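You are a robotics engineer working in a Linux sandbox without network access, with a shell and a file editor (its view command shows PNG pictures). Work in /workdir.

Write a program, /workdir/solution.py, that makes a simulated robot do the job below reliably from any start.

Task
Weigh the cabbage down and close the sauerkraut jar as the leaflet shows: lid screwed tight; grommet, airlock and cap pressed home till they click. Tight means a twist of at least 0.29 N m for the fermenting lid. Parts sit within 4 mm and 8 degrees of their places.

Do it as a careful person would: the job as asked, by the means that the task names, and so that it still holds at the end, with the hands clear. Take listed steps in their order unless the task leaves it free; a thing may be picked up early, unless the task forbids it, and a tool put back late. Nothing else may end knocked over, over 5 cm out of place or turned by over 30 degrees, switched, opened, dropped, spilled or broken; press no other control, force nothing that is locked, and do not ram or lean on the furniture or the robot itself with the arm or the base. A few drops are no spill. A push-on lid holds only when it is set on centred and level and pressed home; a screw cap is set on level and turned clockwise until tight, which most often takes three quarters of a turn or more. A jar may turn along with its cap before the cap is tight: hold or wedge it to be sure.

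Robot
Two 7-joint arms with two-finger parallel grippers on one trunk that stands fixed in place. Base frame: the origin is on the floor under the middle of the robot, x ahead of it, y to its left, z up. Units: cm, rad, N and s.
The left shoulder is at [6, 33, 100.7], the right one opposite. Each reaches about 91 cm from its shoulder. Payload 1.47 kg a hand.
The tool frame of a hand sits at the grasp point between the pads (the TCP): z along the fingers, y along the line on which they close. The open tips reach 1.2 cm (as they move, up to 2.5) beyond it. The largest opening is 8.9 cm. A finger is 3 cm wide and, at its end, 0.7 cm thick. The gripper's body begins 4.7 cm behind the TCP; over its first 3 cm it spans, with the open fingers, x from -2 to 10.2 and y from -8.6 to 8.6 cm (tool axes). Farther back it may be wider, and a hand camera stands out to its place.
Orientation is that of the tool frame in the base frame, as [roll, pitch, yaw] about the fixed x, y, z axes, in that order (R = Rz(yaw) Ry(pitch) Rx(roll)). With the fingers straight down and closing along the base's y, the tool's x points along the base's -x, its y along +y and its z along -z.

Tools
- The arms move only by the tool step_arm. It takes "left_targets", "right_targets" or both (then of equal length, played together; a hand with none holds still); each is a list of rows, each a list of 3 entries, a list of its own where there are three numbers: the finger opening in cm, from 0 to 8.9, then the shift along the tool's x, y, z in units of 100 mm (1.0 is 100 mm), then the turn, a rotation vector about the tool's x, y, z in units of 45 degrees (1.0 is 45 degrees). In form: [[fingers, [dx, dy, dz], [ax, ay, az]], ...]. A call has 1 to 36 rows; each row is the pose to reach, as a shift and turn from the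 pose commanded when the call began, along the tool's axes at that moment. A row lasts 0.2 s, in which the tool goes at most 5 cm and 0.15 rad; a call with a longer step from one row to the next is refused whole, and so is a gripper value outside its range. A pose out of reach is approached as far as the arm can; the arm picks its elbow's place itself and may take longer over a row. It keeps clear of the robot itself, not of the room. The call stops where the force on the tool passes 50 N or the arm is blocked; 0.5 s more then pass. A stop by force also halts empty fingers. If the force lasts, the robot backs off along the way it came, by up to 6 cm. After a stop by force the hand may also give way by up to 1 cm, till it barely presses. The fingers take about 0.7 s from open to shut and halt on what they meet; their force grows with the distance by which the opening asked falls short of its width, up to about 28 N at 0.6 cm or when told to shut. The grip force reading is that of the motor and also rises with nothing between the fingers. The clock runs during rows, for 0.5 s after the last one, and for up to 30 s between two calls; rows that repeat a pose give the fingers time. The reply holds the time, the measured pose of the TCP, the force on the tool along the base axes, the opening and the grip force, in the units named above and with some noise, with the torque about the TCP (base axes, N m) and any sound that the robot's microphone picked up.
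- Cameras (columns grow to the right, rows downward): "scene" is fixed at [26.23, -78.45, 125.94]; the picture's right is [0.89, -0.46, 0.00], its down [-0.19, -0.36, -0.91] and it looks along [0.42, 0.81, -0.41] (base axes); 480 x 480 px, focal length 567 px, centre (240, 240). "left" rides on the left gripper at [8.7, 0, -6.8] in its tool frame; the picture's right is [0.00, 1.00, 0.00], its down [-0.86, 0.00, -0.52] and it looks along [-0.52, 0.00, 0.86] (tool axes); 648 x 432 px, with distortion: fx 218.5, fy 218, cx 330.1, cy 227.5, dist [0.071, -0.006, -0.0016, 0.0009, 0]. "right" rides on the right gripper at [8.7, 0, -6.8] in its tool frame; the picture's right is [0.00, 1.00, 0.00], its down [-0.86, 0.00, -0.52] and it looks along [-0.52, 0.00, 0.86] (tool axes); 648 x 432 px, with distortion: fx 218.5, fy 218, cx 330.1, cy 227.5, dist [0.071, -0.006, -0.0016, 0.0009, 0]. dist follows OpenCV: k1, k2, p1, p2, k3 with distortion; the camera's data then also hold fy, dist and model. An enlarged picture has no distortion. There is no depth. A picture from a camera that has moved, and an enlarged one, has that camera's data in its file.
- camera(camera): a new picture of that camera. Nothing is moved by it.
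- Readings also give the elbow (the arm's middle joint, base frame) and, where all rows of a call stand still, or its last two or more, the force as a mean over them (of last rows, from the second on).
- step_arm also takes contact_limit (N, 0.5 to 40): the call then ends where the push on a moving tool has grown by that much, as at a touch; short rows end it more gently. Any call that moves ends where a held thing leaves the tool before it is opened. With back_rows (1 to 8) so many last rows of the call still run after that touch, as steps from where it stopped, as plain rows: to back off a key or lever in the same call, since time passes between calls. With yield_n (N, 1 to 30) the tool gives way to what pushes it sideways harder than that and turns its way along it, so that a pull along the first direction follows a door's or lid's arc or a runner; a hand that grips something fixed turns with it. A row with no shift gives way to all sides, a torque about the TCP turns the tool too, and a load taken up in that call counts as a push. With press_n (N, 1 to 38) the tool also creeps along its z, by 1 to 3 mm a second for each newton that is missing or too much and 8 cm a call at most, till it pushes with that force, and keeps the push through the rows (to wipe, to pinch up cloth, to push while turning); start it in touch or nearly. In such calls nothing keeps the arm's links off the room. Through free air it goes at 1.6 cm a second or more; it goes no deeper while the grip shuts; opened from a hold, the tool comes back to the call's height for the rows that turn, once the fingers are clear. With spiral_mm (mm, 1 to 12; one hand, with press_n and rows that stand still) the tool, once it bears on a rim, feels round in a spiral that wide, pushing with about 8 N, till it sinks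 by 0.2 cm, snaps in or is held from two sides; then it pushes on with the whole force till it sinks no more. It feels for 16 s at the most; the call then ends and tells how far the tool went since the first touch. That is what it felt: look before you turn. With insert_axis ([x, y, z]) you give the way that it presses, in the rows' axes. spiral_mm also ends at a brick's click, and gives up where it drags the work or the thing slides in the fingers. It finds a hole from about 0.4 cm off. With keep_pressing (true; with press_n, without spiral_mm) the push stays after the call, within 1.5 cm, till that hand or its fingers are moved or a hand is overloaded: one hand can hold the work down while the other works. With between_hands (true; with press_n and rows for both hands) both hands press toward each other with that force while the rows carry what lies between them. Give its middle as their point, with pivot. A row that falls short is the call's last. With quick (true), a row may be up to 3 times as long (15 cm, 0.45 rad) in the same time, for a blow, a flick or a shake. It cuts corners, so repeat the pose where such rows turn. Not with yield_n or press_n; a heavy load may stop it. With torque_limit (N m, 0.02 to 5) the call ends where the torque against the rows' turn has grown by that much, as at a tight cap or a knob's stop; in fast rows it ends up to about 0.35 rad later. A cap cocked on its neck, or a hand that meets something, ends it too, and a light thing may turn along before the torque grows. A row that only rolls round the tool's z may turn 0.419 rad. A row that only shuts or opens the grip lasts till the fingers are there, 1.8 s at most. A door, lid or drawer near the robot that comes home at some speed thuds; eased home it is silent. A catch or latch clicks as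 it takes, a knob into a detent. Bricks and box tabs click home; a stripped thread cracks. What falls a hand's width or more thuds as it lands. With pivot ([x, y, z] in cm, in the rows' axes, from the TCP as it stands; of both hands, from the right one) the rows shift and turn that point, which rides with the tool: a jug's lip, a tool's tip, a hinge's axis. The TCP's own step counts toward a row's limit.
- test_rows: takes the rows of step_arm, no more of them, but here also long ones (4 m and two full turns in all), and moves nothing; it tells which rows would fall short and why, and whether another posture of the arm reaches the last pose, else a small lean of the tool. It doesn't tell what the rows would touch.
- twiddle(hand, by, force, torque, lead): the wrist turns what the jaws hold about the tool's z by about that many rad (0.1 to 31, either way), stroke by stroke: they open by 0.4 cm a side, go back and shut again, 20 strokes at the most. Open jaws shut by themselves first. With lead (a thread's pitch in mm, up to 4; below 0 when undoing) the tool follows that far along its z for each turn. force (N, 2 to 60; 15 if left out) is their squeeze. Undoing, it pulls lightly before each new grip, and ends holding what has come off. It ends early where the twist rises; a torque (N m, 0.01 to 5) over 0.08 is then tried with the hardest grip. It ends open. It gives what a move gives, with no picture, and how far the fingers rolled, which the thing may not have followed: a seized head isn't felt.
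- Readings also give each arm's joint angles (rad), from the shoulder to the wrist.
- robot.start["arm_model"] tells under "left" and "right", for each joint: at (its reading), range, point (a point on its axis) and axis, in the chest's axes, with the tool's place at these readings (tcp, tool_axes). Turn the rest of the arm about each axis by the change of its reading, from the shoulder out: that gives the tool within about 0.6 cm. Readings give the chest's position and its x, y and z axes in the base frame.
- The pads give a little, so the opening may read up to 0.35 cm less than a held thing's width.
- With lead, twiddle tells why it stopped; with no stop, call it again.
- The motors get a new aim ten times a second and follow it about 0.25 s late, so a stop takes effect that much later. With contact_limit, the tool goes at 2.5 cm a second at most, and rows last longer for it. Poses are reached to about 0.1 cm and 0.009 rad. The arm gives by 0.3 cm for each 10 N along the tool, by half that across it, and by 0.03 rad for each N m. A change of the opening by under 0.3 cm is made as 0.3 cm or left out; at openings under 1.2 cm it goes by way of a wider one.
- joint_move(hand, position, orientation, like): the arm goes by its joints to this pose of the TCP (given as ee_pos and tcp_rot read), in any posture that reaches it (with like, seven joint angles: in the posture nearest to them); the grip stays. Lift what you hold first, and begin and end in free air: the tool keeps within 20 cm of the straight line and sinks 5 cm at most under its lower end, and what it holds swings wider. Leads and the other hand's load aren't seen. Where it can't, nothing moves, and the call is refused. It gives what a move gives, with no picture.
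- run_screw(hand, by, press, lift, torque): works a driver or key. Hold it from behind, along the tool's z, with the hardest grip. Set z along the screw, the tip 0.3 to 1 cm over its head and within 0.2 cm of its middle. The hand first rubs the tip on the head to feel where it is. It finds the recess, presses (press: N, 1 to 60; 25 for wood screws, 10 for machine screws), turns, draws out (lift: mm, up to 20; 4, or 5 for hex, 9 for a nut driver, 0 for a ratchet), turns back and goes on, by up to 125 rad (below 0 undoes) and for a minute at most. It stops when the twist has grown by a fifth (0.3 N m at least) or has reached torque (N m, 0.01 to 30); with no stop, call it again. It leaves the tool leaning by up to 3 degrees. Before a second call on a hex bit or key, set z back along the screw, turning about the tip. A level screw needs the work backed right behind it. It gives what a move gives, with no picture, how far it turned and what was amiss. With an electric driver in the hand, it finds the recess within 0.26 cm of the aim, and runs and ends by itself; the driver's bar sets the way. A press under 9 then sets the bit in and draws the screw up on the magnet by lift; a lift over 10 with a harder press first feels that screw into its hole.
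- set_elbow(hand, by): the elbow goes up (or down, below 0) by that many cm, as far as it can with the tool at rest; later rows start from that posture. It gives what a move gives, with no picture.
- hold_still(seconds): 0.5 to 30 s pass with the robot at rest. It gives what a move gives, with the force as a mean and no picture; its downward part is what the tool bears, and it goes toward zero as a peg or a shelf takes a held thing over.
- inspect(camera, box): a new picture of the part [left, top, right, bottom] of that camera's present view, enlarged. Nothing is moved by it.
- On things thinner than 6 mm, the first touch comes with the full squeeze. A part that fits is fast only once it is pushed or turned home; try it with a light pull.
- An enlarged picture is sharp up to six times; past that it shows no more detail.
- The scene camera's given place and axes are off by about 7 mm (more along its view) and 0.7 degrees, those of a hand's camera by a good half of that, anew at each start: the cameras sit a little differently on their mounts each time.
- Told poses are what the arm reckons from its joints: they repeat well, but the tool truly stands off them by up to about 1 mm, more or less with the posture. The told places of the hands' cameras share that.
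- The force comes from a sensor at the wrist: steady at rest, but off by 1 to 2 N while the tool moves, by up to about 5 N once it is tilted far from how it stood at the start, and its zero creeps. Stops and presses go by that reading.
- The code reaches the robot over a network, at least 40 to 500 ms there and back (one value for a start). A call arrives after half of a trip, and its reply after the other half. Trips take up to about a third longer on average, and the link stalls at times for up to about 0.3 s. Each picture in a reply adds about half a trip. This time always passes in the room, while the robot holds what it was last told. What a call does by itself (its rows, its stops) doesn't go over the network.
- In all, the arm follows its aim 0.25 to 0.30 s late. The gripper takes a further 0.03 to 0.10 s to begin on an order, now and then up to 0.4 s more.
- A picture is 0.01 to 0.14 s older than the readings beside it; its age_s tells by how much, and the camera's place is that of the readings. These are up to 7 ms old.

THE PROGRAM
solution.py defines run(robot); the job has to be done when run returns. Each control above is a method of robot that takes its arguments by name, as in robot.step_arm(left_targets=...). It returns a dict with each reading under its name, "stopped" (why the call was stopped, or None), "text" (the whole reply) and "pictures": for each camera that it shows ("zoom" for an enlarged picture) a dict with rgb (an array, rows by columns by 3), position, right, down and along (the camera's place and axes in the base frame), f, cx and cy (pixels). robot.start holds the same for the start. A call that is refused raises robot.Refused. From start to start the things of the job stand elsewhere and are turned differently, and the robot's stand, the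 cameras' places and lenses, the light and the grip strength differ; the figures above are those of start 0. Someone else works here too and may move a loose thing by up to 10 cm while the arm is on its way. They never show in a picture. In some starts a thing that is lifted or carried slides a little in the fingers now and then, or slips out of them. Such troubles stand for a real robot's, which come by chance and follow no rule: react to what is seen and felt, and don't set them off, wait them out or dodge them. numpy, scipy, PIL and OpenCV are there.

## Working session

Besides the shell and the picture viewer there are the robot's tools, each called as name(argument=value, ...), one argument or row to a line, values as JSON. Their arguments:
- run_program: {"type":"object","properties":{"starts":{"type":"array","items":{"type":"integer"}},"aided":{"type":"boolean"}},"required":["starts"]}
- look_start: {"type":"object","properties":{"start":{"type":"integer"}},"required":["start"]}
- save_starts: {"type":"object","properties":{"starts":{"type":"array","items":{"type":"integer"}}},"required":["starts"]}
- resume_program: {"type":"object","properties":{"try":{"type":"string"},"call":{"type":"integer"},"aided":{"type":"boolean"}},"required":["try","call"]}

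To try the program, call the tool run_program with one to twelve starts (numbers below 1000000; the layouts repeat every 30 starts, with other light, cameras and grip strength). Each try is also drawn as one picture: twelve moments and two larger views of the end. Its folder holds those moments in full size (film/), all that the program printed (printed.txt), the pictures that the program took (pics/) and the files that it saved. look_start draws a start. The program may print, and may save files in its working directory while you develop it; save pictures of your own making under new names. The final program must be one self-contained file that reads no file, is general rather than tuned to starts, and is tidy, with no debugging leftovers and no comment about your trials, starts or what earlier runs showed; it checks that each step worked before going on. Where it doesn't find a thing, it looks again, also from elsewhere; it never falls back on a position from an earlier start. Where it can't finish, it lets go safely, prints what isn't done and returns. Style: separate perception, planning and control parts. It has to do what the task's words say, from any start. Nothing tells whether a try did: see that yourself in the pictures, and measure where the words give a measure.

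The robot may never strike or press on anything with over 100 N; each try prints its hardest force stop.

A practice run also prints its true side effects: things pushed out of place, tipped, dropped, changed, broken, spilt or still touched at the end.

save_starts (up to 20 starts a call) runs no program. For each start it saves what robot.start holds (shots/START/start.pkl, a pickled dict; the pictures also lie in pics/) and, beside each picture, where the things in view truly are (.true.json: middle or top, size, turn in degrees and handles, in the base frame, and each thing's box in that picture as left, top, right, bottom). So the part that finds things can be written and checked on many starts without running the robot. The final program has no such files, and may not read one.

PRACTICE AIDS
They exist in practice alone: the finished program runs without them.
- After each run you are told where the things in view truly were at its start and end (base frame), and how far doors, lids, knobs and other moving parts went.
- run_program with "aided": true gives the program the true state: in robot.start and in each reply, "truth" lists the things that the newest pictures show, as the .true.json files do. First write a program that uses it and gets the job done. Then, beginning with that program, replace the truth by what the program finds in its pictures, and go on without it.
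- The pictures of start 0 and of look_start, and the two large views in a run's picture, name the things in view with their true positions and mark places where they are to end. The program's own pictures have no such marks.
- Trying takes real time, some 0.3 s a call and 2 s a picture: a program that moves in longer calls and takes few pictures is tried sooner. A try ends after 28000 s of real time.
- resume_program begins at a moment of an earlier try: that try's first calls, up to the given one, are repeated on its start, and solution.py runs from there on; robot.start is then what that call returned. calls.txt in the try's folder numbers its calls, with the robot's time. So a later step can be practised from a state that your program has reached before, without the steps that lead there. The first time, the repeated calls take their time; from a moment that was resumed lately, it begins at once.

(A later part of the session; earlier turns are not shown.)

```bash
    """Level distances of the points from the tubes' walls."""
    distance = apart(points[:, None, :2], tubes[:, :2])
    return np.maximum(distance - tubes[:, 3], np.where(tubes[:, 2] > 0, tubes[:, 2] - distance, -np.inf))


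def room(tool, opening, tubes):
    """The least distance between the hand and the tubes."""
    points = tool.carry(hand_points(opening))
    return np.maximum(beside(points, tubes), points[:, 2:] - tubes[:, 4]).min()


def grip_pose(grip, place, heading, lean, side):
    axes = tool_axes(heading, lean)
    corner = place + UP * grip.height - 0.1 * direction(heading) + side * grip.aside * axes[:, 1]
    return Pose(corner - axes @ [-1.5 * min(1, lean / LEAN), 0, tip_length(grip.width)], axes)


HEADING_STEP = 10 * DEG
HEADINGS = np.arange(-17, 18) * HEADING_STEP
LEAST_SPARE = 0.9


def merit(reach, tool, opening, tubes, least_room):
    """How good a pose of the hand is; minus infinity where it cannot be taken."""
    spare = min(reach.spare(tool), reach.spare(tool.shifted(3 * UP)))
    twist = abs(wrap(heading_of(tool) - reach.outward(tool.place)))
    if spare < LEAST_SPARE or twist > 130 * DEG:
        return -np.inf
    free = room(tool, opening, tubes)
    if free < least_room:
        return -np.inf
    return 2 * min(free, 0.4) + min(free, 1.5) + 0.25 * min(spare, 4) - 0.3 * twist


@dataclass
class Transfer:
    """Take a part with the tool at `grasp` and put it at `goal` with the hand at `heading`."""
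    merit: float
    grasp: Pose
    opening: float
    goal: Pose
    heading: float


def plan_transfer(reach, thing, pose, goal, tubes, leans, banned=(), shunned=()):
    """The best way to take the thing from its pose and put it at the goal, or None."""
    grip, best = thing.grip, None
    release = grip.width + 0.4
    turned = 0.0 if thing.round else wrap(goal.yaw - pose.yaw)
    for rank, lean in enumerate(leans):
        for side in (1, -1) if grip.aside else (1,):
            puts = np.array([merit(reach, grip_pose(grip, goal.place + 0.4 * UP, h, lean, side), release, tubes, -0.45)
                             for h in HEADINGS])
            if not np.isfinite(puts.max()):
                continue
            for opening in (grip.opening, grip.width + 0.9):
                for k in [np.argmax(puts)] if thing.round else np.flatnonzero(np.isfinite(puts)):
                    for heading in HEADINGS if thing.round else [wrap(HEADINGS[k] - turned)]:
                        grasp = grip_pose(grip, pose.place, heading, lean, side)
                        total = merit(reach, grasp, opening, tubes, 0.05) + puts[k] - 0.8 * rank
                        total -= 1.5 * (opening < grip.opening)
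                        total -= sum(2 * np.exp(-(wrap(heading - other) / 0.4) ** 2) for other in shunned)
                        if np.isfinite(total) and (best is None or total > best.merit):
                            best = Transfer(total, grasp, opening, goal, HEADINGS[k])
    return best


def free_spots(board, thing, tubes):
    """Places on the board with room for the thing and the fingers, roomiest first and well apart."""
    outline = cv2.convexHull(board[:, :2].astype(np.float32))
    inside = np.array([cv2.pointPolygonTest(outline, (float(x), float(y)), True) for x, y, _ in board])
    free = np.minimum(beside(board, tubes * [1, 1, 0, 1, 1]).min(1) - 1.0, inside) - thing.radius
    spots = []
    for k in np.argsort(-free):
        if free[k] > 0.2 and all(apart(board[k], other) > 5 for other in spots):
            spots.append(board[k])
    return spots


def plan_relay(reach, final_reach, thing, pose, goal, tubes, spots):
    """A transfer to a free spot from which the thing can then go to its goal, or gets nearer to that."""
    grip, best = thing.grip, None
    side = 1
    puts = np.array([merit(final_reach, grip_pose(grip, goal.place + 0.4 * UP, h, LEAN, side), grip.width + 0.4,
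                           tubes, -0.45) for h in HEADINGS])

    def merits(arm_reach, place, lean):
        return np.array([merit(arm_reach, grip_pose(grip, place, h, lean, side), grip.opening, tubes, 0.2)
                         for h in HEADINGS])

    picks = {lean: merits(reach, pose.place, lean) for lean in (12 * DEG, 22 * DEG, LEAN, 45 * DEG)}
    for spot in sorted(spots, key=lambda place: apart(place, reach.shoulder) + apart(place, final_reach.shoulder))[:8]:
        onward = merits(final_reach, spot, LEAN)[:, None] + puts
        if not np.isfinite(onward.max()):
            continue
        for lean, first in picks.items():
            if not np.isfinite(first.max()):
                continue
            totals = first[:, None] + merits(reach, spot, lean) - 0.02 * apart(spot, pose.place)
            turns = HEADINGS - HEADINGS[:, None]
            if thing.round:
                totals += onward.max()
            else:
                steps = np.arange(36) * HEADING_STEP
                left = np.abs(wrap(goal.yaw - pose.yaw - steps[:, None, None] - turns))
                later = (onward - 6 * np.maximum(0, left - HEADING_STEP / 2)).max(axis=(1, 2))
                totals += later[np.round(turns / HEADING_STEP).astype(int) % 36]
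            take, put = np.unravel_index(np.argmax(totals), totals.shape)
            if np.isfinite(totals[take, put]) and (best is None or totals[take, put] > best.merit):
                best = Transfer(totals[take, put], grip_pose(grip, pose.place, HEADINGS[take], lean, side),
                                grip.opening, upright(spot, pose.yaw + turns[take, put]), HEADINGS[put])
    return best


def plan_route(start, goal, points, tubes, floor):
    """Tool poses from start to goal that keep the points of hand and load over the tubes."""
    first, last = heading_of(start), heading_of(goal)
    leaning = turn(-UP * first) @ start.axes
    change = turn_of(turn(-UP * last) @ goal.axes @ leaning.T)
    count = int(max(apart(start.place, goal.place) / 2, abs(last - first) / 0.1, np.linalg.norm(change) / 0.1)) + 2
    poses = [Pose(start.place + s * (goal.place - start.place),
                  turn(UP * (first + s * (last - first))) @ turn(s * change) @ leaning) for s in np.linspace(0, 1, count)]
    heights = np.zeros(count)
    for k, pose in enumerate(poses):
        placed = pose.carry(points)
        under = np.where(beside(placed, tubes * [1, 1, 0, 1, 1]) < 2.0, tubes[:, 4], floor).max(1)
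        heights[k] = max(min(start.place[2], goal.place[2]), pose.place[2] + np.max(under + 1.5 - placed[:, 2]))
    heights[0], heights[-1] = max(heights[0], start.place[2]), max(heights[-1], goal.place[2])
    order = np.arange(count)
    heights = np.max(heights - 2.0 * np.maximum(0, np.abs(order - order[:, None]) - 1), axis=1)
    return [Pose(np.array([*pose.place[:2], z]), pose.axes) for pose, z in zip(poses, heights)] + [goal]

EOF
cat > src/e_control.py <<'EOF'

# ======================================================================================
# Control
# ======================================================================================

class Setback(Exception):
    """A step went wrong in a way that a new try may mend."""


class Slipped(Setback):
    """The part has left the fingers."""


class Stuck(Exception):
    """The job cannot be finished."""


class Link:
    """Passes calls to the robot and keeps the latest readings and the count of clicks heard."""

    def __init__(self, robot):
        self.robot, self.start, self.Refused = robot, robot.start, robot.Refused
        self.readings = dict(robot.start)
        self.clicks = 0

    def call(self, name, **arguments):
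        reply = getattr(self.robot, name)(**arguments)
        self.readings.update(reply)
        for line in reply["text"].splitlines():
            if line.startswith("heard") and ("snap" in line or "click" in line):
                self.clicks += 1
        return reply


class Arm:
    def __init__(self, link, side):
        self.link, self.side = link, side
        self.reach = Reach(link.start, side)
        self.aim = self.pose             # the pose last commanded
        self.order = WIDE_OPEN           # the opening last commanded
        self.load = None                 # the item in the fingers
        self.held = None                 # its pose in the tool frame

    def _reading(self, name):
        return np.array(self.link.readings[f"{self.side}_{name}"], float)

    @property
    def pose(self):
        return Pose(self._reading("ee_pos"), Rotation.from_euler("xyz", self._reading("tcp_rot")).as_matrix())

    @property
    def width(self):
        return float(np.clip(self._reading("grip_width"), 0, WIDE_OPEN))

    @property
    def force(self):
        """The mean force over the last call's still rows."""
        return self._reading("mean force")

    @property
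    def twist(self):
        return self._reading("wrist_torque")[2]

    def pinches(self, grip):
        return (self._reading("gripper_force") > 2.0
                and max(self.order + 0.06, grip.width - 0.55) < self.width < grip.width + 0.45)

    def play(self, poses, **options):
        """Run through the poses, one a row. Tells whether the robot stopped the call."""
        back = self.aim.inverse()
        rows = [[float(self.order), (back.carry(pose.place) / 10).tolist(),
                 (turn_of(back.axes @ pose.axes) / (45 * DEG)).tolist()] for pose in poses]
        reply = self.link.call("step_arm", **{f"{self.side}_targets": rows}, **options)
        self.aim = poses[-1]
        if reply["stopped"] or "commanded pose is now" in reply["text"] or "press_n" in options:
            self.aim = self.pose
        if self.load and ("left the tool" in reply["text"] or not self.pinches(self.load.thing.grip)):
            raise Slipped(f"the {self.load.thing.name} slipped out of the fingers")
        return bool(reply["stopped"])

    def move(self, *waypoints, step=3.0, swing=0.12, rest=0, **options):
        """Go through the waypoints in rows no longer than step and swing. Tells whether it was stopped."""
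        poses, last = [], self.aim
        for pose in waypoints:
            shift, change = pose.place - last.place, turn_of(pose.axes @ last.axes.T)
            count = int(max(np.linalg.norm(shift) / step, np.linalg.norm(change) / swing)) + 1
            poses += [Pose(last.place + s * shift, turn(s * change) @ last.axes) for s in np.arange(1, count + 1) / count]
            last = pose
        poses += [last] * rest
        return any(self.play(batch, **options) for batch in np.array_split(poses, (len(poses) + 23) // 24))

    def shift(self, step, **options):
        return self.move(self.aim.shifted(step), **options)

    def set_fingers(self, opening):
        self.order = opening
        self.move(self.aim, rest=2)

    def let_go(self, opening):
        self.load = self.held = None
        self.set_fingers(opening)

    def steer(self, point, goal, tolerance=0.03):
        """Correct the pose until a point of the tool frame reads at the goal."""
        for _ in range(4):
            miss = goal - self.pose.carry(point)
            if apart(miss, 0) < tolerance and abs(miss[2]) < 0.15:
                return
            self.shift(np.clip(miss, -0.6, 0.6), rest=1)

    def lower(self, depth, step=0.15, limit=3.0):
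        """Go straight down until something is touched. Gives the depth that is left."""
        goal = self.pose.place[2] - depth
        for _ in range(3):
            free = self._reading("wrist_force")[2]
            if not self.shift(-UP * (self.pose.place[2] - goal), step=step, contact_limit=limit):
                break
            touched = self.pose.place[2]
            if touched - goal < 0.15:
                break
            self.shift(-0.2 * UP, rest=2)
            if touched - self.pose.place[2] < 0.1 or self.force[2] - free > 2.5:
                self.move(self.pose, step=1)
                break
        return self.pose.place[2] - goal

    def ease_in(self, force):
        """Push down lightly, giving way sideways, so that a chamfer can guide the part."""
        down = (self.aim.axes.T @ -UP).tolist()
        for push in (force, 1):
            self.play([self.aim] * 8, press_n=push, insert_axis=down, yield_n=1.2)

    def press_home(self):
        """Push straight down, harder and harder, until there is a click. Tells whether there was."""
        self.move(self.aim, rest=2)
        clicks, level, unloaded = self.link.clicks, self.aim, self.force
        outward = direction(self.reach.outward(level.place))
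        sideways = np.cross(UP, outward)

        def deeper(depth):
            """The arm gives like a spring; aim so that it bends the tool neither aside nor askew."""
            return Pose(self.aim.place - depth * (UP + 0.16 * outward), turn(0.0125 * depth * sideways) @ self.aim.axes)

        stiffness = 18.0
        for force in (9, 18, 27, 35, 44):
            push = self.force - unloaded
            aim = deeper(max(0.0, force - push[2]) / stiffness)
            aim = aim.shifted(0.02 * (push @ outward) * outward + 0.06 * (push @ sideways) * sideways)
            brief = force > 27
            stopped = self.move(aim, aim, aim, self.aim, step=1, rest=2) if brief else self.move(aim, step=1, rest=2)
            if stopped or self.link.clicks > clicks:
                break
            stiffness = np.clip((self.force - unloaded)[2] / max(0.1, self.pose.place[2] - self.aim.place[2]), 7, 40)
        self.move(Pose(np.array([*level.place[:2], self.pose.place[2]]), level.axes), step=1, rest=1)
        return self.link.clicks > clicks

    def take_posture(self, pose):
        """Go to the pose with the elbow up and the wrist unflipped."""
        like = [float(self.reach.outward(pose.place)), 0.2, 0, 1.7, 0, 0.6, 0]
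        for _ in range(2):
            try:
                self.link.call("joint_move", hand=self.side, position=pose.place.tolist(), like=like,
                               orientation=Rotation.from_matrix(pose.axes).as_euler("xyz").tolist())
                self.aim = self.pose
                return
            except self.link.Refused:
                self.move(Pose((self.aim.place + pose.place) / 2, self.aim.axes))
        self.move(pose)

    def park(self):
        """Draw the hand back beside its shoulder."""
        shoulder = self.reach.shoulder
        height = max(self.aim.place[2], shoulder[2] + 6)
        outside = np.array([shoulder[0] + 32, shoulder[1] + 13 * np.sign(shoulder[1]), height])
        nearer = self.aim.place + 0.15 * (outside - self.aim.place)
        self.move(Pose(np.array([*nearer[:2], height]), self.aim.axes), Pose(outside, self.aim.axes), step=4)

EOF
cat > src/f_job.py <<'EOF'

# ======================================================================================
# The job
# ======================================================================================

# Places over the table, from the right shoulder, where the camera goes to look for things.
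LOOKOUTS = np.array([(56, 22, 14), (66, 8, 10), (60, 40, 10), (48, 2, 10), (70, 24, 8)], float)
ENOUGH_OUTLINE = 0.55
TIGHT_TWIST, AIMED_TWIST = 0.35, 0.46
TRIES = 8


class Job:
    def __init__(self, robot):
        self.link = Link(robot)
        self.right, self.left = Arm(self.link, "right"), Arm(self.link, "left")
        self.eyes = {arm: Eye(self.link, arm) for arm in (self.right, self.left)}
        self.items = [Item(thing) for thing in (DISC, WEIGHT, WEIGHT, RING, LID, GROMMET, CUP, BELL, CAP)]
        self.disc, _, _, self.ring, self.lid, self.grommet, self.cup, self.bell, self.cap = self.items
        self.jar = Item(JAR, fitted=True)
        self.board = None
        self.racks = {}

    # ---- What is where ----

    @property
    def floor(self):
        return self.board[0, 2]

    def tubes(self, without=None):
        tubes = [(*place[:2], *RACK_LUMP[2:4], self.floor + RACK_LUMP[4]) for place in self.racks.values()]
        for item in self.items + [self.jar]:
            if item.pose and item is not without:
                tubes += tubes_of(item.thing, item.pose)
        return np.array(tubes, float)

    def survey(self, lookout):
        arm, eye = self.right, self.eyes[self.right]
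        tool = eye.tool_for(arm.reach.shoulder + lookout, 0, 0.0)
        if self.board is None:
            arm.move(tool, rest=1)
        else:
            self.travel(arm, tool, WIDE_OPEN)
        return eye.wide()

    def notice(self, view):
        """Bring the loose parts' poses up to date from a wide view. Gives those that were seen."""
        view.balance(self.board)
        loose = [item for item in self.items if not item.fitted]
        seen = []
        for item in loose:
            if item.pose and view.sees(item.pose.carry(item.thing.spots)).mean() > 0.6:
                pose, support = locate(view, item.thing, item.pose, 0.8, loose_z=0.15)
                if support > ENOUGH_OUTLINE:
                    item.pose = pose
                    seen.append(item)
        middle = self.board.mean(0)
        for item in loose:
            hidden = item.pose and view.sees(item.pose.carry(item.thing.spots)).mean() <= 0.6
            if item in seen or hidden:
                continue
            taken = [other.pose.place for other in self.items + [self.jar] if other.pose and other is not item]
            for height in sorted({0.0, IN_RACK.get(item.thing, 0.0)}, reverse=True):
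                pose = discover(view, item.thing, grid(middle + UP * height, (26, 38, 0), 0.35), taken)
                if pose:
                    item.pose = pose
                    seen.append(item)
                    if height:
                        self.racks.setdefault(item, pose.place)
                    break
        return seen

    def get_bearings(self):
        """Clear the left arm away, calibrate the right camera, and find the board, the jar and the parts."""
        arm, eye = self.right, self.eyes[self.right]
        self.left.park()
        arm.take_posture(eye.tool_for(arm.reach.shoulder + LOOKOUTS[0], 0, 0.0))
        for lookout in LOOKOUTS:
            view = self.survey(lookout)
            if self.board is None:
                self.find_board(view)
            if self.board is None:
                continue
            self.notice(view)
            if not self.jar.pose:
                matches = search(view, CABBAGE, grid(self.board.mean(0), (30, 40, 0), 0.5), [np.eye(3)], 0.9)
                self.jar.pose = matches[0][1] if matches and matches[0][0] > 0.3 else None
            if all(item.pose for item in self.items + [self.jar]):
                break
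        if not self.jar.pose:
            raise Stuck("the jar or its lid is nowhere to be seen")
        self.calibrate(arm, self.lid)
        self.board[:, 2] = self.lid.pose.place[2]
        for item in self.items + [self.jar]:
            if item.pose:
                item.pose.place[2] = self.floor + (IN_RACK[item.thing] if item in self.racks else 0.0)
        self.measure_jar()
        self.read_label()

    def find_board(self, view):
        """The lid's known size tells how far below the camera the board lies."""
        places = grid(view.camera.place + [8, 0, -40], (28, 36, 15), (0.8, 0.8, 1.5))
        pale = view.sample(view.tint_map(GREEN), view.project(places[:, None] + LID.spots)).min(1)
        for score, guess in search(view, LID, places[pale > np.quantile(pale, 0.97)], [np.eye(3)], 0.8):
            pose, support = refine(view, LID, guess, loose_z=3, reach=1.0)
            if score * support > 0.5:
                self.lid.pose = pose
                self.board = board_area(view, pose.place)

    def calibrate(self, arm, item):
        """Find how the camera sits on its mount by looking at one part from several sides."""
        eye = self.eyes[arm]
        looks = [(0, 31, 24, 0, 0), (55, 31, 20, 0, 0), (0, 55, 23, 0, 0), (-55, 31, 20, 0, 0),
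                 (0, 6, 22, 0, 0), (0, 31, 18, 3, 7), (0, 31, 20, -2, -8)]
        for _ in range(3):
            eye.error, sightings = Pose(np.zeros(3)), []
            for heading, lean, distance, ahead, aside in looks:
                heading = arm.reach.outward(item.pose.place) + heading * DEG
                target = item.pose.place + UP * 1.5 + turn(UP * heading) @ [ahead, aside, 0]
                tools = [eye.tool_for(target, distance + more, heading, lean * DEG) for more in (0, 5, 10)]
                tools = [tool for tool in tools if merit(arm.reach, tool, WIDE_OPEN, self.tubes(), 3.0) > -np.inf]
                if tools:
                    self.travel(arm, tools[0], WIDE_OPEN, rest=3)
                    view = eye.close_up((item.pose.place + UP, item.thing.radius + 2.5))
                    pose, support = locate(view, item.thing, item.pose, 2.0, loose_z=2.0)
                    pose, support = refine(view, item.thing, pose, loose_z=2.0)
                    if support > 0.6:
                        item.pose = pose
                        sightings.append((view.camera, pose.place))
            if len(sightings) >= 4:
                eye.error, place, miss = solve_mount(sightings)
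                item.pose = Pose(place, item.pose.axes)
                if miss < 0.2:
                    eye.calibrated = True
                    return
            self.find(item)
        raise Stuck("the hand camera could not be calibrated")

    def hover_over(self, arm, target, distance, heading=None):
        """Take the camera over the target, or as near to that as the arm gets."""
        eye, outward = self.eyes[arm], arm.reach.outward(target)
        tubes = self.tubes()
        for lean in (LEAN, 40 * DEG, 50 * DEG, 60 * DEG):
            for more in (0, 3, 6, 10, 15):
                for angle in (outward if heading is None else heading, outward):
                    tool = eye.tool_for(target, distance + more, angle, lean)
                    if merit(arm.reach, tool, WIDE_OPEN, tubes, 2.0) > -np.inf:
                        return self.travel(arm, tool, WIDE_OPEN, rest=2)
        raise Setback("there is no place to look from")

    def look_at_jar(self):
        """A close view straight down on the jar and what has been put on it."""
        top = max(item.pose.place[2] + item.thing.height for item in self.items + [self.jar]
                  if item.pose and apart(item.pose.place, self.jar.pose.place) < 4)
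        middle = np.array([*self.jar.pose.place[:2], top])
        self.hover_over(self.right, middle, 15.5)
        return self.eyes[self.right].close_up((middle, 4.0), (self.jar.pose.place + UP * JAR.height, 6.2))

    def measure_jar(self):
        for _ in range(4):
            before = self.jar.pose
            pose, support = locate(self.look_at_jar(), JAR, before, 2.5)
            if support > 0.3:
                self.jar.pose = pose
            if support > 0.7 and apart(pose.place, before.place) < 0.4:
                return
        raise Stuck("the jar's mouth could not be made out")

    def read_label(self):
        """The weights lie to either side of the line through the label."""
        arm, eye, foot = self.right, self.eyes[self.right], self.jar.pose.place
        outward = arm.reach.outward(foot)
        for side in (0, -1, 1):
            spot = foot - 22 * direction(outward + side * 55 * DEG) + 32 * UP
            tool = eye.tool_for(spot, 0, outward, LEAN)
            if merit(arm.reach, tool, WIDE_OPEN, self.tubes(), 2.0) > -np.inf:
                self.travel(arm, tool, WIDE_OPEN, rest=1)
                angle = label_bearing(eye.close_up((foot + 4 * UP, 9.0)), foot)
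                if angle is not None:
                    self.jar.pose = upright(foot, angle)
                    return
        self.jar.pose = upright(foot, outward)

    def find(self, item):
        """Look closely at a loose part, after searching for it if it is not where it was."""
        arm = self.right
        for lookout in [None, *LOOKOUTS]:
            if lookout is not None and item not in self.notice(self.survey(lookout)):
                continue
            for _ in range(3):
                if not item.pose:
                    break
                before = item.pose
                self.hover_over(arm, before.place + UP * item.thing.height, 16)
                if item not in self.notice(self.eyes[arm].wide()):
                    break
                if apart(before.place, item.pose.place) < 2.5:
                    return
        raise Stuck(f"the {item.thing.name} is nowhere to be seen")

    # ---- Handling ----

    def travel(self, arm, goal, opening=None, rest=0):
        """Go to a pose in free air, over whatever is in the way."""
        points = hand_points(round(max(arm.width, opening or 0), 1))
        if arm.load:
            points = np.concatenate([points, arm.held.carry(arc(arm.load.thing.radius, 12)[0])])
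        route = plan_route(arm.aim, goal, points, self.tubes(without=arm.load), self.floor)
        if opening is not None and opening != arm.order:
            if route[0].place[2] > arm.aim.place[2] + 0.1 and room(arm.aim, opening, self.tubes()) < 1.0:
                arm.move(route[0])
            arm.order = opening
        arm.move(*route, step=4.0 if arm.load is None else 3.0, rest=rest)
        if np.linalg.norm(arm.pose.place - goal.place) > 1.0:
            raise Setback("the hand did not get where it was sent")

    def pick_up(self, arm, item, transfer):
        thing, grasp = item.thing, transfer.grasp
        grip = thing.grip
        over = thing.height - grip.height + 1.5
        self.travel(arm, grasp.shifted(UP * over), transfer.opening, rest=1)
        arm.steer(np.zeros(3), grasp.place + UP * over, tolerance=0.08)
        if arm.lower(arm.pose.place[2] - grasp.place[2], step=0.4, limit=4.0) > 0.25:
            raise Setback(f"the fingers met something on their way to the {thing.name}")
        view = self.eyes[arm].close_up((item.pose.carry(UP * thing.height / 2), np.hypot(thing.radius, thing.height / 2) + 1))
        pose, support = locate(view, thing, item.pose, 0.6, loose_z=0.03)
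        if support < 0.4 or apart(pose.place, item.pose.place) > 0.3:
            raise Setback(f"the {thing.name} is no longer between the fingers")
        arm.set_fingers(grip.order)
        if not arm.pinches(grip):
            arm.set_fingers(transfer.opening)
            raise Setback(f"the fingers missed the {thing.name}")
        held = arm.pose.inverse() @ pose
        held.place[1] = np.sign(held.place[1]) * grip.aside
        arm.load, arm.held = item, held
        arm.shift(UP * 3.0, step=1.0)

    def tool_to_put(self, arm, goal, heading):
        """The tool's pose that has the held part level at the goal."""
        hold = arm.held.inverse()
        yaw = heading - heading_of(hold) if arm.load.thing.round else goal.yaw
        return upright(goal.place, yaw) @ hold

    def check_hold(self, arm, view):
        """Measure how the part sits in the fingers, in case it has slid."""
        thing, tool = arm.load.thing, arm.pose
        pose, support = locate(view, thing, tool @ arm.held, 0.6, loose_z=0.15, loose_tilt=0.02)
        if support > 0.45:
            arm.held = tool.inverse() @ pose

    def held_ball(self, arm):
        thing = arm.load.thing
        return (arm.pose @ arm.held).carry(UP * thing.height / 2), np.hypot(thing.radius, thing.height / 2) + 0.8

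    def put_aside(self, arm, transfer):
        item = arm.load
        self.travel(arm, self.tool_to_put(arm, transfer.goal, transfer.heading).shifted(2 * UP), rest=1)
        self.check_hold(arm, self.eyes[arm].close_up(self.held_ball(arm)))
        arm.lower(2.6, step=0.25)
        self.release(arm, item.thing.grip.opening)

    def release(self, arm, opening):
        item = arm.load
        item.pose = arm.pose @ arm.held
        arm.let_go(opening)
        arm.shift(UP * (item.thing.height - item.thing.grip.height + 1.0), step=1.0)

    def fetch(self, item, seat):
        """Take the part in a grip with which it can be put at its seat. Gives the heading to put it with."""
        arm, shunned = self.right, []
        for _ in range(TRIES):
            self.find(item)
            tubes = self.tubes(without=item)
            transfer = plan_transfer(arm.reach, item.thing, item.pose, seat, tubes, (LEAN, 42 * DEG), shunned=shunned)
            relay = None if transfer else plan_relay(arm.reach, arm.reach, item.thing, item.pose, seat, tubes,
                                                     free_spots(self.board, item.thing, tubes))
            if not transfer and not relay:
                raise Stuck(f"the {item.thing.name} cannot be reached")
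            try:
                self.pick_up(arm, item, transfer or relay)
                if transfer:
                    return transfer.heading
                self.put_aside(arm, relay)
            except Setback as setback:
                print(f"Trying again: {setback}.")
                shunned.append(heading_of((transfer or relay).grasp))
                self.recover(arm)
        raise Stuck(f"the {item.thing.name} could not be picked up")

    def recover(self, arm):
        """After a setback: draw the hand straight up."""
        if arm.load:
            below = (arm.pose @ arm.held).place
            arm.load.pose = upright([*below[:2], self.floor], arm.load.pose.yaw)
            arm.load = arm.held = None
        arm.shift(UP * 4, step=1.0)

    # ---- Fitting the parts ----

    def seat_of(self, item):
        """The part that this one is lined up with, this one's seat, and the height of the rim that it passes."""
        thing, jar = item.thing, self.jar
        mouth = jar.pose.place[2] + JAR.height
        if thing is WEIGHT:
            other, = (it for it in self.items if it.thing is WEIGHT and it is not item)
            facing = other.pose.yaw + np.pi if other.fitted else item.pose.yaw
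            yaw = min((jar.pose.yaw + side * np.pi / 2 for side in (1, -1)), key=lambda a: abs(wrap(a - facing)))
            place = jar.pose.place + PEG_FROM_AXIS * direction(yaw)
            return jar, upright([*place[:2], self.disc.pose.place[2] + WEIGHT_ON_DISC], yaw), mouth
        if thing in (DISC, RING):
            return jar, upright(jar.pose.place + UP * (DISC_ON_JAR if thing is DISC else RING_ON_JAR)), mouth
        base, height = {LID: (self.ring, LID_ON_JAR - RING_ON_JAR), GROMMET: (self.lid, GROMMET_ON_LID),
                        CUP: (self.grommet, CUP_ON_GROMMET), BELL: (self.cup, BELL_ON_CUP),
                        CAP: (self.cup, CAP_ON_CUP)}[thing]
        return base, upright(base.pose.place + UP * height), base.pose.place[2] + base.thing.height

    def line_up(self, item, heading):
        """See base and held part in one picture, then bring the part just over the rim."""
        arm, eye = self.right, self.eyes[self.right]
        base, seat, rim = self.seat_of(item)
        tool = self.tool_to_put(arm, seat, heading).shifted(UP * (rim + 1.8 - seat.place[2]))
        camera = (tool @ eye.told @ eye.error).place
        self.travel(arm, tool.shifted((base.pose.place - camera) * [1, 1, 0]), rest=3)
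        view = eye.close_up(self.held_ball(arm), (base.pose.place + UP * base.thing.height, base.thing.radius + 0.8))
        self.check_hold(arm, view)
        pose, support = locate(view, base.thing, base.pose, 0.5, loose_z=0.02)
        if support > 0.3:
            base.pose = pose
        _, seat, rim = self.seat_of(item)
        over = upright([*seat.place[:2], rim + 0.35], seat.yaw)
        tool = self.tool_to_put(arm, over, heading)
        arm.move(tool.shifted(UP * 1.2), tool, step=1.0, rest=2)
        arm.steer(arm.held.place, over.place)
        return seat, rim

    def set_in(self, item, heading):
        """Lower the held part to its seat, or as near as the fingers can follow it."""
        arm, thing = self.right, item.thing
        for attempt in range(TRIES):
            seat, rim = self.line_up(item, heading)
            if attempt > 1:
                arm.shift(0.12 * direction(attempt * 2.1), rest=1)
            tubes, opening = self.tubes(without=item), round(thing.grip.width + 0.1, 1)
            depths = np.arange(0, (arm.pose @ arm.held).place[2] - seat.place[2] + 0.6, 0.05)
            cramped = [d for d in depths if room(arm.pose.shifted(-UP * d), opening, tubes) < -0.02]
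            arm.lower(cramped[0] - 0.1 if cramped and thing in (WEIGHT, BELL, RING) else depths[-1])
            if thing in (GROMMET, CUP, CAP) and (arm.pose @ arm.held).place[2] > seat.place[2] + 0.3:
                arm.ease_in(6)
            foot = (arm.pose @ arm.held).place[2]
            if foot < max(seat.place[2] + 0.3, rim - (0.1 if thing is RING else 0.45)):
                return
            print(f"The {thing.name} has caught on the rim; lining it up again.")
            arm.shift(UP * (rim + 1.5 - foot), step=0.7)
        raise Stuck(f"the {thing.name} does not go in")

    def inspect_fit(self, item):
        """Look whether the part sits at its seat."""
        _, seat, _ = self.seat_of(item)
        item.pose = seat
        view = self.look_at_jar()
        pose, support = locate(view, item.thing, seat, 0.8, loose_z=0.4, loose_tilt=0.0)
        if support < 0.45:
            return False
        item.pose = pose
        return (apart(pose.place, seat.place) < 0.33 and abs(pose.place[2] - seat.place[2]) < 0.45
                and (item.thing.round or abs(wrap(pose.yaw - seat.yaw)) < 6.5 * DEG))

    def fit(self, item):
        arm, thing = self.right, item.thing
        for _ in range(TRIES):
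            try:
                if not item.pose:
                    self.find(item)
                self.set_in(item, self.fetch(item, self.seat_of(item)[1]))
                clicked = thing not in (GROMMET, CUP, CAP) or arm.press_home()
                self.release(arm, thing.grip.width + (0.35 if thing is WEIGHT else 0.8))
                if self.inspect_fit(item) and clicked:
                    item.fitted = True
                    return
                print(f"The {thing.name} does not sit right yet.")
            except Setback as setback:
                print(f"Trying again: {setback}.")
                self.recover(arm)
        raise Stuck(f"the {thing.name} could not be fitted")

    def tighten_lid(self):
        """Turn the lid clockwise, stroke by stroke, until it resists with the twist asked for."""
        arm, lid, grip = self.right, self.lid, LID.grip
        axis = lid.pose.place.copy()
        lowest = self.jar.pose.place[2] + TIGHT_LID_ON_JAR
        lean = next(lean for lean in (LEAN, 42 * DEG, 52 * DEG) if arm.reach.spare(
            grip_pose(grip, axis, arm.reach.outward(axis), lean, 1)) > 2.0)
        headings = [h for h in arm.reach.outward(axis) + np.arange(-50, 51, 5) * DEG
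                    if arm.reach.spare(grip_pose(grip, axis, h, lean, 1)) > 1.3]
        first, last = headings[-1], headings[0]

        def hand_at(heading):
            return grip_pose(grip, axis, heading, lean, 1)

        def arc_to(heading, sink):
            begin = heading_of(arm.aim)
            shares = np.linspace(0, 1, int(abs(heading - begin) / 0.06) + 2)[1:]
            return [hand_at(begin + s * (heading - begin)).shifted(-UP * sink * s) for s in shares]

        self.travel(arm, hand_at(first).shifted(3 * UP), grip.opening)
        arm.move(hand_at(first), step=0.5, contact_limit=5)
        turned, twist = 0.0, 0.0
        for _ in range(24):
            arm.move(arm.aim, rest=2)
            idle = arm.twist
            arm.set_fingers(grip.order)
            if not arm.pinches(grip):
                arm.set_fingers(grip.opening)
                raise Setback("the fingers missed the lid's knob")
            sink = min(axis[2] - lowest, THREAD_PITCH * (first - last) / (2 * np.pi)) if turned > 0.5 else 0.0
            stopped = arm.move(*arc_to(last, max(0.0, sink)), rest=1, torque_limit=0.3)
            twist = arm.twist - idle
            while (stopped or twist > 0.15) and twist < AIMED_TWIST and heading_of(arm.aim) > last - 4 * DEG:
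                arm.move(arm.aim.turned(-UP * (1.0 if twist > 0.12 else 3.0) * DEG, axis), rest=2)
                twist = arm.twist - idle
            stroke = first - heading_of(arm.pose)
            turned += stroke
            axis[2] -= max(0.0, sink) * stroke / (first - last)
            arm.set_fingers(grip.opening)
            if twist >= TIGHT_TWIST:
                break
            arm.move(*arc_to(first, 0.0), swing=0.13)
        arm.shift(UP * 3, step=1.0)
        lid.pose = upright([*axis[:2], lowest])
        pose, support = locate(self.look_at_jar(), LID, lid.pose, 0.6, loose_z=0.4)
        if support > ENOUGH_OUTLINE:
            lid.pose = pose
        if twist < TIGHT_TWIST or lid.pose.place[2] > lowest + 0.3:
            raise Stuck("the lid is not tight")

    def do(self):
        self.get_bearings()
        self.fit(self.disc)
        for weight in sorted(self.items[1:3], key=lambda item: -apart(item.pose.place, self.right.reach.shoulder)
                             if item.pose else 0):
            self.fit(weight)
        self.fit(self.ring)
        self.fit(self.lid)
        self.tighten_lid()
        for item in (self.grommet, self.cup, self.bell, self.cap):
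            self.fit(item)

    def finish(self):
        arm = self.right
        if arm.load:
            arm.lower(30, step=0.4)
            self.release(arm, arm.load.thing.grip.opening)
        if self.board is not None:
            self.survey(LOOKOUTS[0])


def run(robot):
    job = Job(robot)
    try:
        job.do()
        print("The jar is closed.")
    except (Stuck, Setback, robot.Refused) as trouble:
        missing = ", ".join(item.thing.name for item in job.items if not item.fitted)
        print(f"Not finished: {trouble}. Not fitted: {missing or 'nothing'}.")
    job.finish()
EOF
cat > tmp/dev.py <<'EOF'

# ---------------- dev wrapper (not in the final program) ----------------
import sys as _sys, time as _time, pickle as _pickle
np.set_printoptions(precision=2,suppress=True,linewidth=170)
_T={'truth':None,'n':0,'t':0,'views':[]}
_NAMES={'jar':'sauerkraut jar','lid':'fermenting lid','grommet':'rubber grommet','cabbage':'sauerkraut jar'}
_call=Link.call
def _c(self,name,**kw):
    r=_call(self,name,**kw); _T['n']+=1; _T['t']=r.get('time_s',_T['t'])
    if r.get('pictures'): _T['truth']=r.get('truth'); _T['pic']=_T['n']; _T['last']=list(r['pictures'].values())[0]
    ex=[l.split('; the comm')[0].replace('the force on the tool changed by as much as was asked','CONTACT') for l in r['text'].split('\n') if name in('step_arm','joint_move') and not l.startswith(('left_','right_','chest','time_s','right joints allow','left joints allow','stops so far'))]
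    if ex: print(f'      [{_T["n"]}]',ex,'z',r['right_ee_pos'][2])
    return r
Link.call=_c
def _true(thing,pose):
    c=[t for t in _T['truth'] or [] if t['name']==_NAMES.get(thing.name,thing.name)]
    if not c: return ''
    mid=pose.carry([.25 if thing is WEIGHT else 0,0,thing.height/2]); t=min(c,key=lambda t:np.linalg.norm(t['centre']-mid))
    return f"err {mid-t['centre']} Ttilt {t.get('tilt')}"+(f" Tyaw {t['yaw']}" if thing is WEIGHT else '')
_locate=locate
def locate(view,thing,guess,*a,**k):
    p,s=_locate(view,thing,guess,*a,**k); who=_sys._getframe(1).f_code.co_name
    if who=='<listcomp>': who=_sys._getframe(2).f_code.co_name
    if who not in('notice',) or _T.get('target') is thing:
        print(f'   [{_T["n"]}] {who[:11]:11s} {thing.name[-7:]:7s} {p.place} s {s:.2f} d {p.place-guess.place} tilt {p.tilt/DEG:.1f}'+(f' yaw {p.yaw/DEG:.1f}' if not thing.round else ''),_true(thing,p))
    return p,s
_view=Eye._view
def _v(self,pic):
    v=_view(self,pic)
    _T['views'].append(dict(n=_T['n'],meta={k:x for k,x in pic.items() if k!='rgb'},cam=(v.camera.place,v.camera.axes),tool=(self.arm.pose.place,self.arm.pose.axes),width=self.arm.width,truth=_T['truth'],who=_sys._getframe(2).f_code.co_name,held=None if not self.arm.load else (self.arm.load.thing.name,self.arm.held.place,self.arm.held.axes)))
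    return v
Eye._view=_v
def _wrap(cls,name,fmt):
    f=getattr(cls,name)
    def g(self,*a,**k):
        if name in('fit','find'): _T['target']=a[0].thing
        if name=='fit': print(f'== fit {a[0].thing.name} t {_T["t"]} call {_T["n"]}')
        r=f(self,*a,**k)
        if fmt: print(f'   [{_T["n"]}] {name}',fmt(self,a,r))
        return r
    setattr(cls,name,g)
_wrap(Job,'fit',None); _wrap(Job,'find',None)
_wrap(Job,'calibrate',lambda s,a,r:(s.eyes[a[0]].error.place,turn_of(s.eyes[a[0]].error.axes)/DEG,a[1].pose.place))
_wrap(Job,'read_label',lambda s,a,r:(s.jar.pose.place,s.jar.pose.yaw/DEG,len(s.board)))
_wrap(Job,'pick_up',lambda s,a,r:f'h {heading_of(a[2].grasp)/DEG:.0f}->{a[2].heading/DEG:.0f} lean {180-a[2].grasp.tilt/DEG:.0f} goal {a[2].goal.place} merit {a[2].merit:.1f} w {a[0].width} f {a[0]._reading("gripper_force")}')
_wrap(Arm,'lower',lambda s,a,r:f'left {r:.2f} foot {(s.pose@s.held).place if s.held else None}' if s.held or r>.1 else '')
_wrap(Arm,'ease_in',lambda s,a,r:f'foot {(s.pose@s.held).place if s.held else None}')
_wrap(Arm,'press_home',lambda s,a,r:f'{r} foot {(s.pose@s.held).place if s.held else s.pose.place}')
_solve=solve_mount
def solve_mount(S):
    r=_solve(S); print('   mount miss %.3f'%r[2],len(S)); return r
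_play=Arm.play
def _p(self,poses,**o):
    r=_play(self,poses,**o); f=_sys._getframe(1)
    while f.f_code.co_name not in('press_home','tighten_lid','run') and f.f_back: f=f.f_back
    if f.f_code.co_name=='press_home': print('        push',self.force,'z',self.pose.place[2],'lag %.2f'%(self.pose.place[2]-min(p.place[2] for p in poses)))
    if f.f_code.co_name=='tighten_lid' and self.order==LID.grip.order and len(poses)>3 or f.f_code.co_name=='tighten_lid' and self.twist>.1: print(f'        h {heading_of(self.pose)/DEG:.0f} z {self.pose.place[2]} Tz {self.twist} F {self._reading("wrist_force")} w {self.width}')
    return r
Arm.play=_p
_run=run
def run(robot):
    t=_time.process_time()
    try: _run(robot)
    finally:
        _pickle.dump(_T['views'],open('views.pkl','wb')); print('cpu %.0f s'%(_time.process_time()-t))
EOF
cat > tmp/mk.sh <<'EOF'
#!/bin/bash
cd /workdir; cat src/[a-f]_*.py > solution.py
[ -n "$1" ] && cat tmp/$1.py >> solution.py
python3 -m py_compile solution.py && wc -l solution.py
EOF
chmod +x tmp/mk.sh; tmp/mk.sh dev
cat > tmp/t4.py <<'EOF'
import sys,time,pickle; sys.path.insert(0,'tmp')
from dsheet import load
for f in('a_base','b_parts','c_percep','d_plan','e_control','f_job'): exec(open(f'src/{f}.py').read())
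np.set_printoptions(precision=2,suppress=True,linewidth=150)
class Fake:
    Refused=KeyError
    def __init__(s,n): s.start=pickle.load(open(f'shots/{n}/start.pkl','rb'))
if __name__=='__main__':
  for s in (3,7,13):
    job=Job(Fake(s)); d=load(s)[0]; v=View(d['pic'],camera_pose(d['pic'])); t=time.time()
    job.find_board(v); print('board',job.board.min(0),job.board.max(0),len(job.board),time.time()-t)
    job.notice(v); print([ (i.thing.name[-4:],i.pose.place) for i in job.items if i.pose],time.time()-t)
    m=search(v,CABBAGE,grid(job.board.mean(0),(30,40,0),.5),[np.eye(3)],.9); print(m[0][0],m[0][1].place)
    job.jar.pose=upright([81.5,-9,job.floor],np.pi); print('label',label_bearing(v,job.jar.pose.place)/DEG)
  R=job.right.reach
  print([(h,round(R.spare(grip_pose(LID.grip,np.array([81.5,-9,86.9]),h*DEG,LEAN,1)),1)) for h in range(-40,70,10)])
  for it in job.items:
    t=time.time(); base,seat,rim=job.seat_of(it); tubes=job.tubes(it)
    tr=plan_transfer(R,it.thing,it.pose,seat,tubes,(LEAN,42*DEG))
    rl=None if tr else plan_relay(R,R,it.thing,it.pose,seat,tubes,free_spots(job.board,it.thing,tubes))
    x=tr or rl
    print(it.thing.name,'direct' if tr else 'relay',x and f'm {x.merit:.1f} h {heading_of(x.grasp)/DEG:.0f}->{x.heading/DEG:.0f} lean {180-x.grasp.tilt/DEG:.0f} op {x.opening} goal {x.goal.place} yaw {x.goal.yaw/DEG:.0f}',f'{time.time()-t:.1f}s')
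    it.pose=seat; it.fitted=True
EOF
python3 tmp/t4.py
```

```text
1412 solution.py
board [ 57.61 -34.64  75.71] [89.61 16.36 75.71] 1371 0.197615385055542
[('disc', array([62.6 ,  3.53, 75.7 ])), ('ight', array([73.1 , 12.84, 75.68])), ('ight', array([62.65, 12.74, 75.67])), ('ring', array([62.6 , -7.53, 75.74])), ('lid', array([ 62.61, -19.64,  75.71])), ('mmet', array([ 74.03, -24.77,  77.18])), (' cup', array([ 74.11, -30.63,  75.9 ])), ('bell', array([ 60.19, -28.72,  75.73])), (' cap', array([ 66.67, -31.05,  75.65]))] 7.55615758895874
0.6134945750236511 [81.5  -8.61 75.71]
label 179.0
board [ 56.59 -34.54  75.23] [89.59 17.46 75.23] 1791 0.13350224494934082
[('disc', array([62.48,  3.75, 75.22])), ('ight', array([62.48, 12.94, 75.21])), ('ight', array([72.95, 13.04, 75.21])), ('ring', array([62.52, -7.4 , 75.26])), ('lid', array([ 62.59, -19.54,  75.23])), ('mmet', array([ 74.05, -24.64,  76.71])), (' cup', array([ 74.15, -30.47,  75.44])), ('bell', array([ 60.17, -28.68,  75.25])), (' cap', array([ 66.66, -30.92,  75.19]))] 8.955882549285889
0.6341735441963371 [81.69 -8.94 75.23]
label 177.0
board [ 57.11 -34.65  76.49] [89.11 16.35 76.49] 1371 0.11503362655639648
[('disc', array([62.07,  3.52, 76.42])), ('ight', array([62.1 , 12.62, 76.46])), ('ight', array([72.46, 12.65, 76.46])), ('ring', array([62.09, -7.56, 76.48])), ('lid', array([ 62.11, -19.66,  76.49])), ('mmet', array([ 73.53, -24.77,  77.96])), (' cup', array([ 73.66, -30.6 ,  76.67])), ('bell', array([ 59.71, -28.76,  76.51])), (' cap', array([ 66.15, -31.04,  76.44]))] 9.10079574584961
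0.6110330820083618 [81.   -8.62 76.49]
label 178.0
[(-40, np.float64(-1.7)), (-30, np.float64(0.1)), (-20, np.float64(1.7)), (-10, np.float64(2.9)), (0, np.float64(3.8)), (10, np.float64(4.3)), (20, np.float64(4.4)), (30, np.float64(4.1)), (40, np.float64(3.4)), (50, np.float64(2.4)), (60, np.float64(1.0))]
press disc direct m 6.1 h 30->20 lean 31 op 3.5 goal [81.5  -9.   85.09] yaw 0 0.0s
half weight direct m 3.9 h 40->40 lean 31 op 3.5 goal [ 81.5  -10.95  85.34] yaw -90 0.0s
half weight relay m 9.3 h 70->-30 lean 45 op 3.5 goal [66.11  6.35 76.49] yaw 170 0.2s
sealing ring direct m 3.8 h 30->20 lean 31 op 2.5 goal [81.5  -9.   88.39] yaw 0 0.1s
lid direct m 6.4 h 10->20 lean 31 op 5.6 goal [81.5  -9.   88.39] yaw 0 0.1s
grommet direct m 3.9 h -10->20 lean 31 op 3.4 goal [81.5  -9.   90.79] yaw 0 0.0s
airlock cup direct m 6.1 h 0->20 lean 31 op 5.2 goal [81.5  -9.   90.69] yaw 0 0.0s
float bell direct m 2.8 h 0->20 lean 31 op 4.2 goal [81.5  -9.   93.79] yaw 0 0.1s
dust cap direct m 5.0 h 0->20 lean 31 op 5.8 goal [81.5  -9.   97.19] yaw 0 0.1s
```

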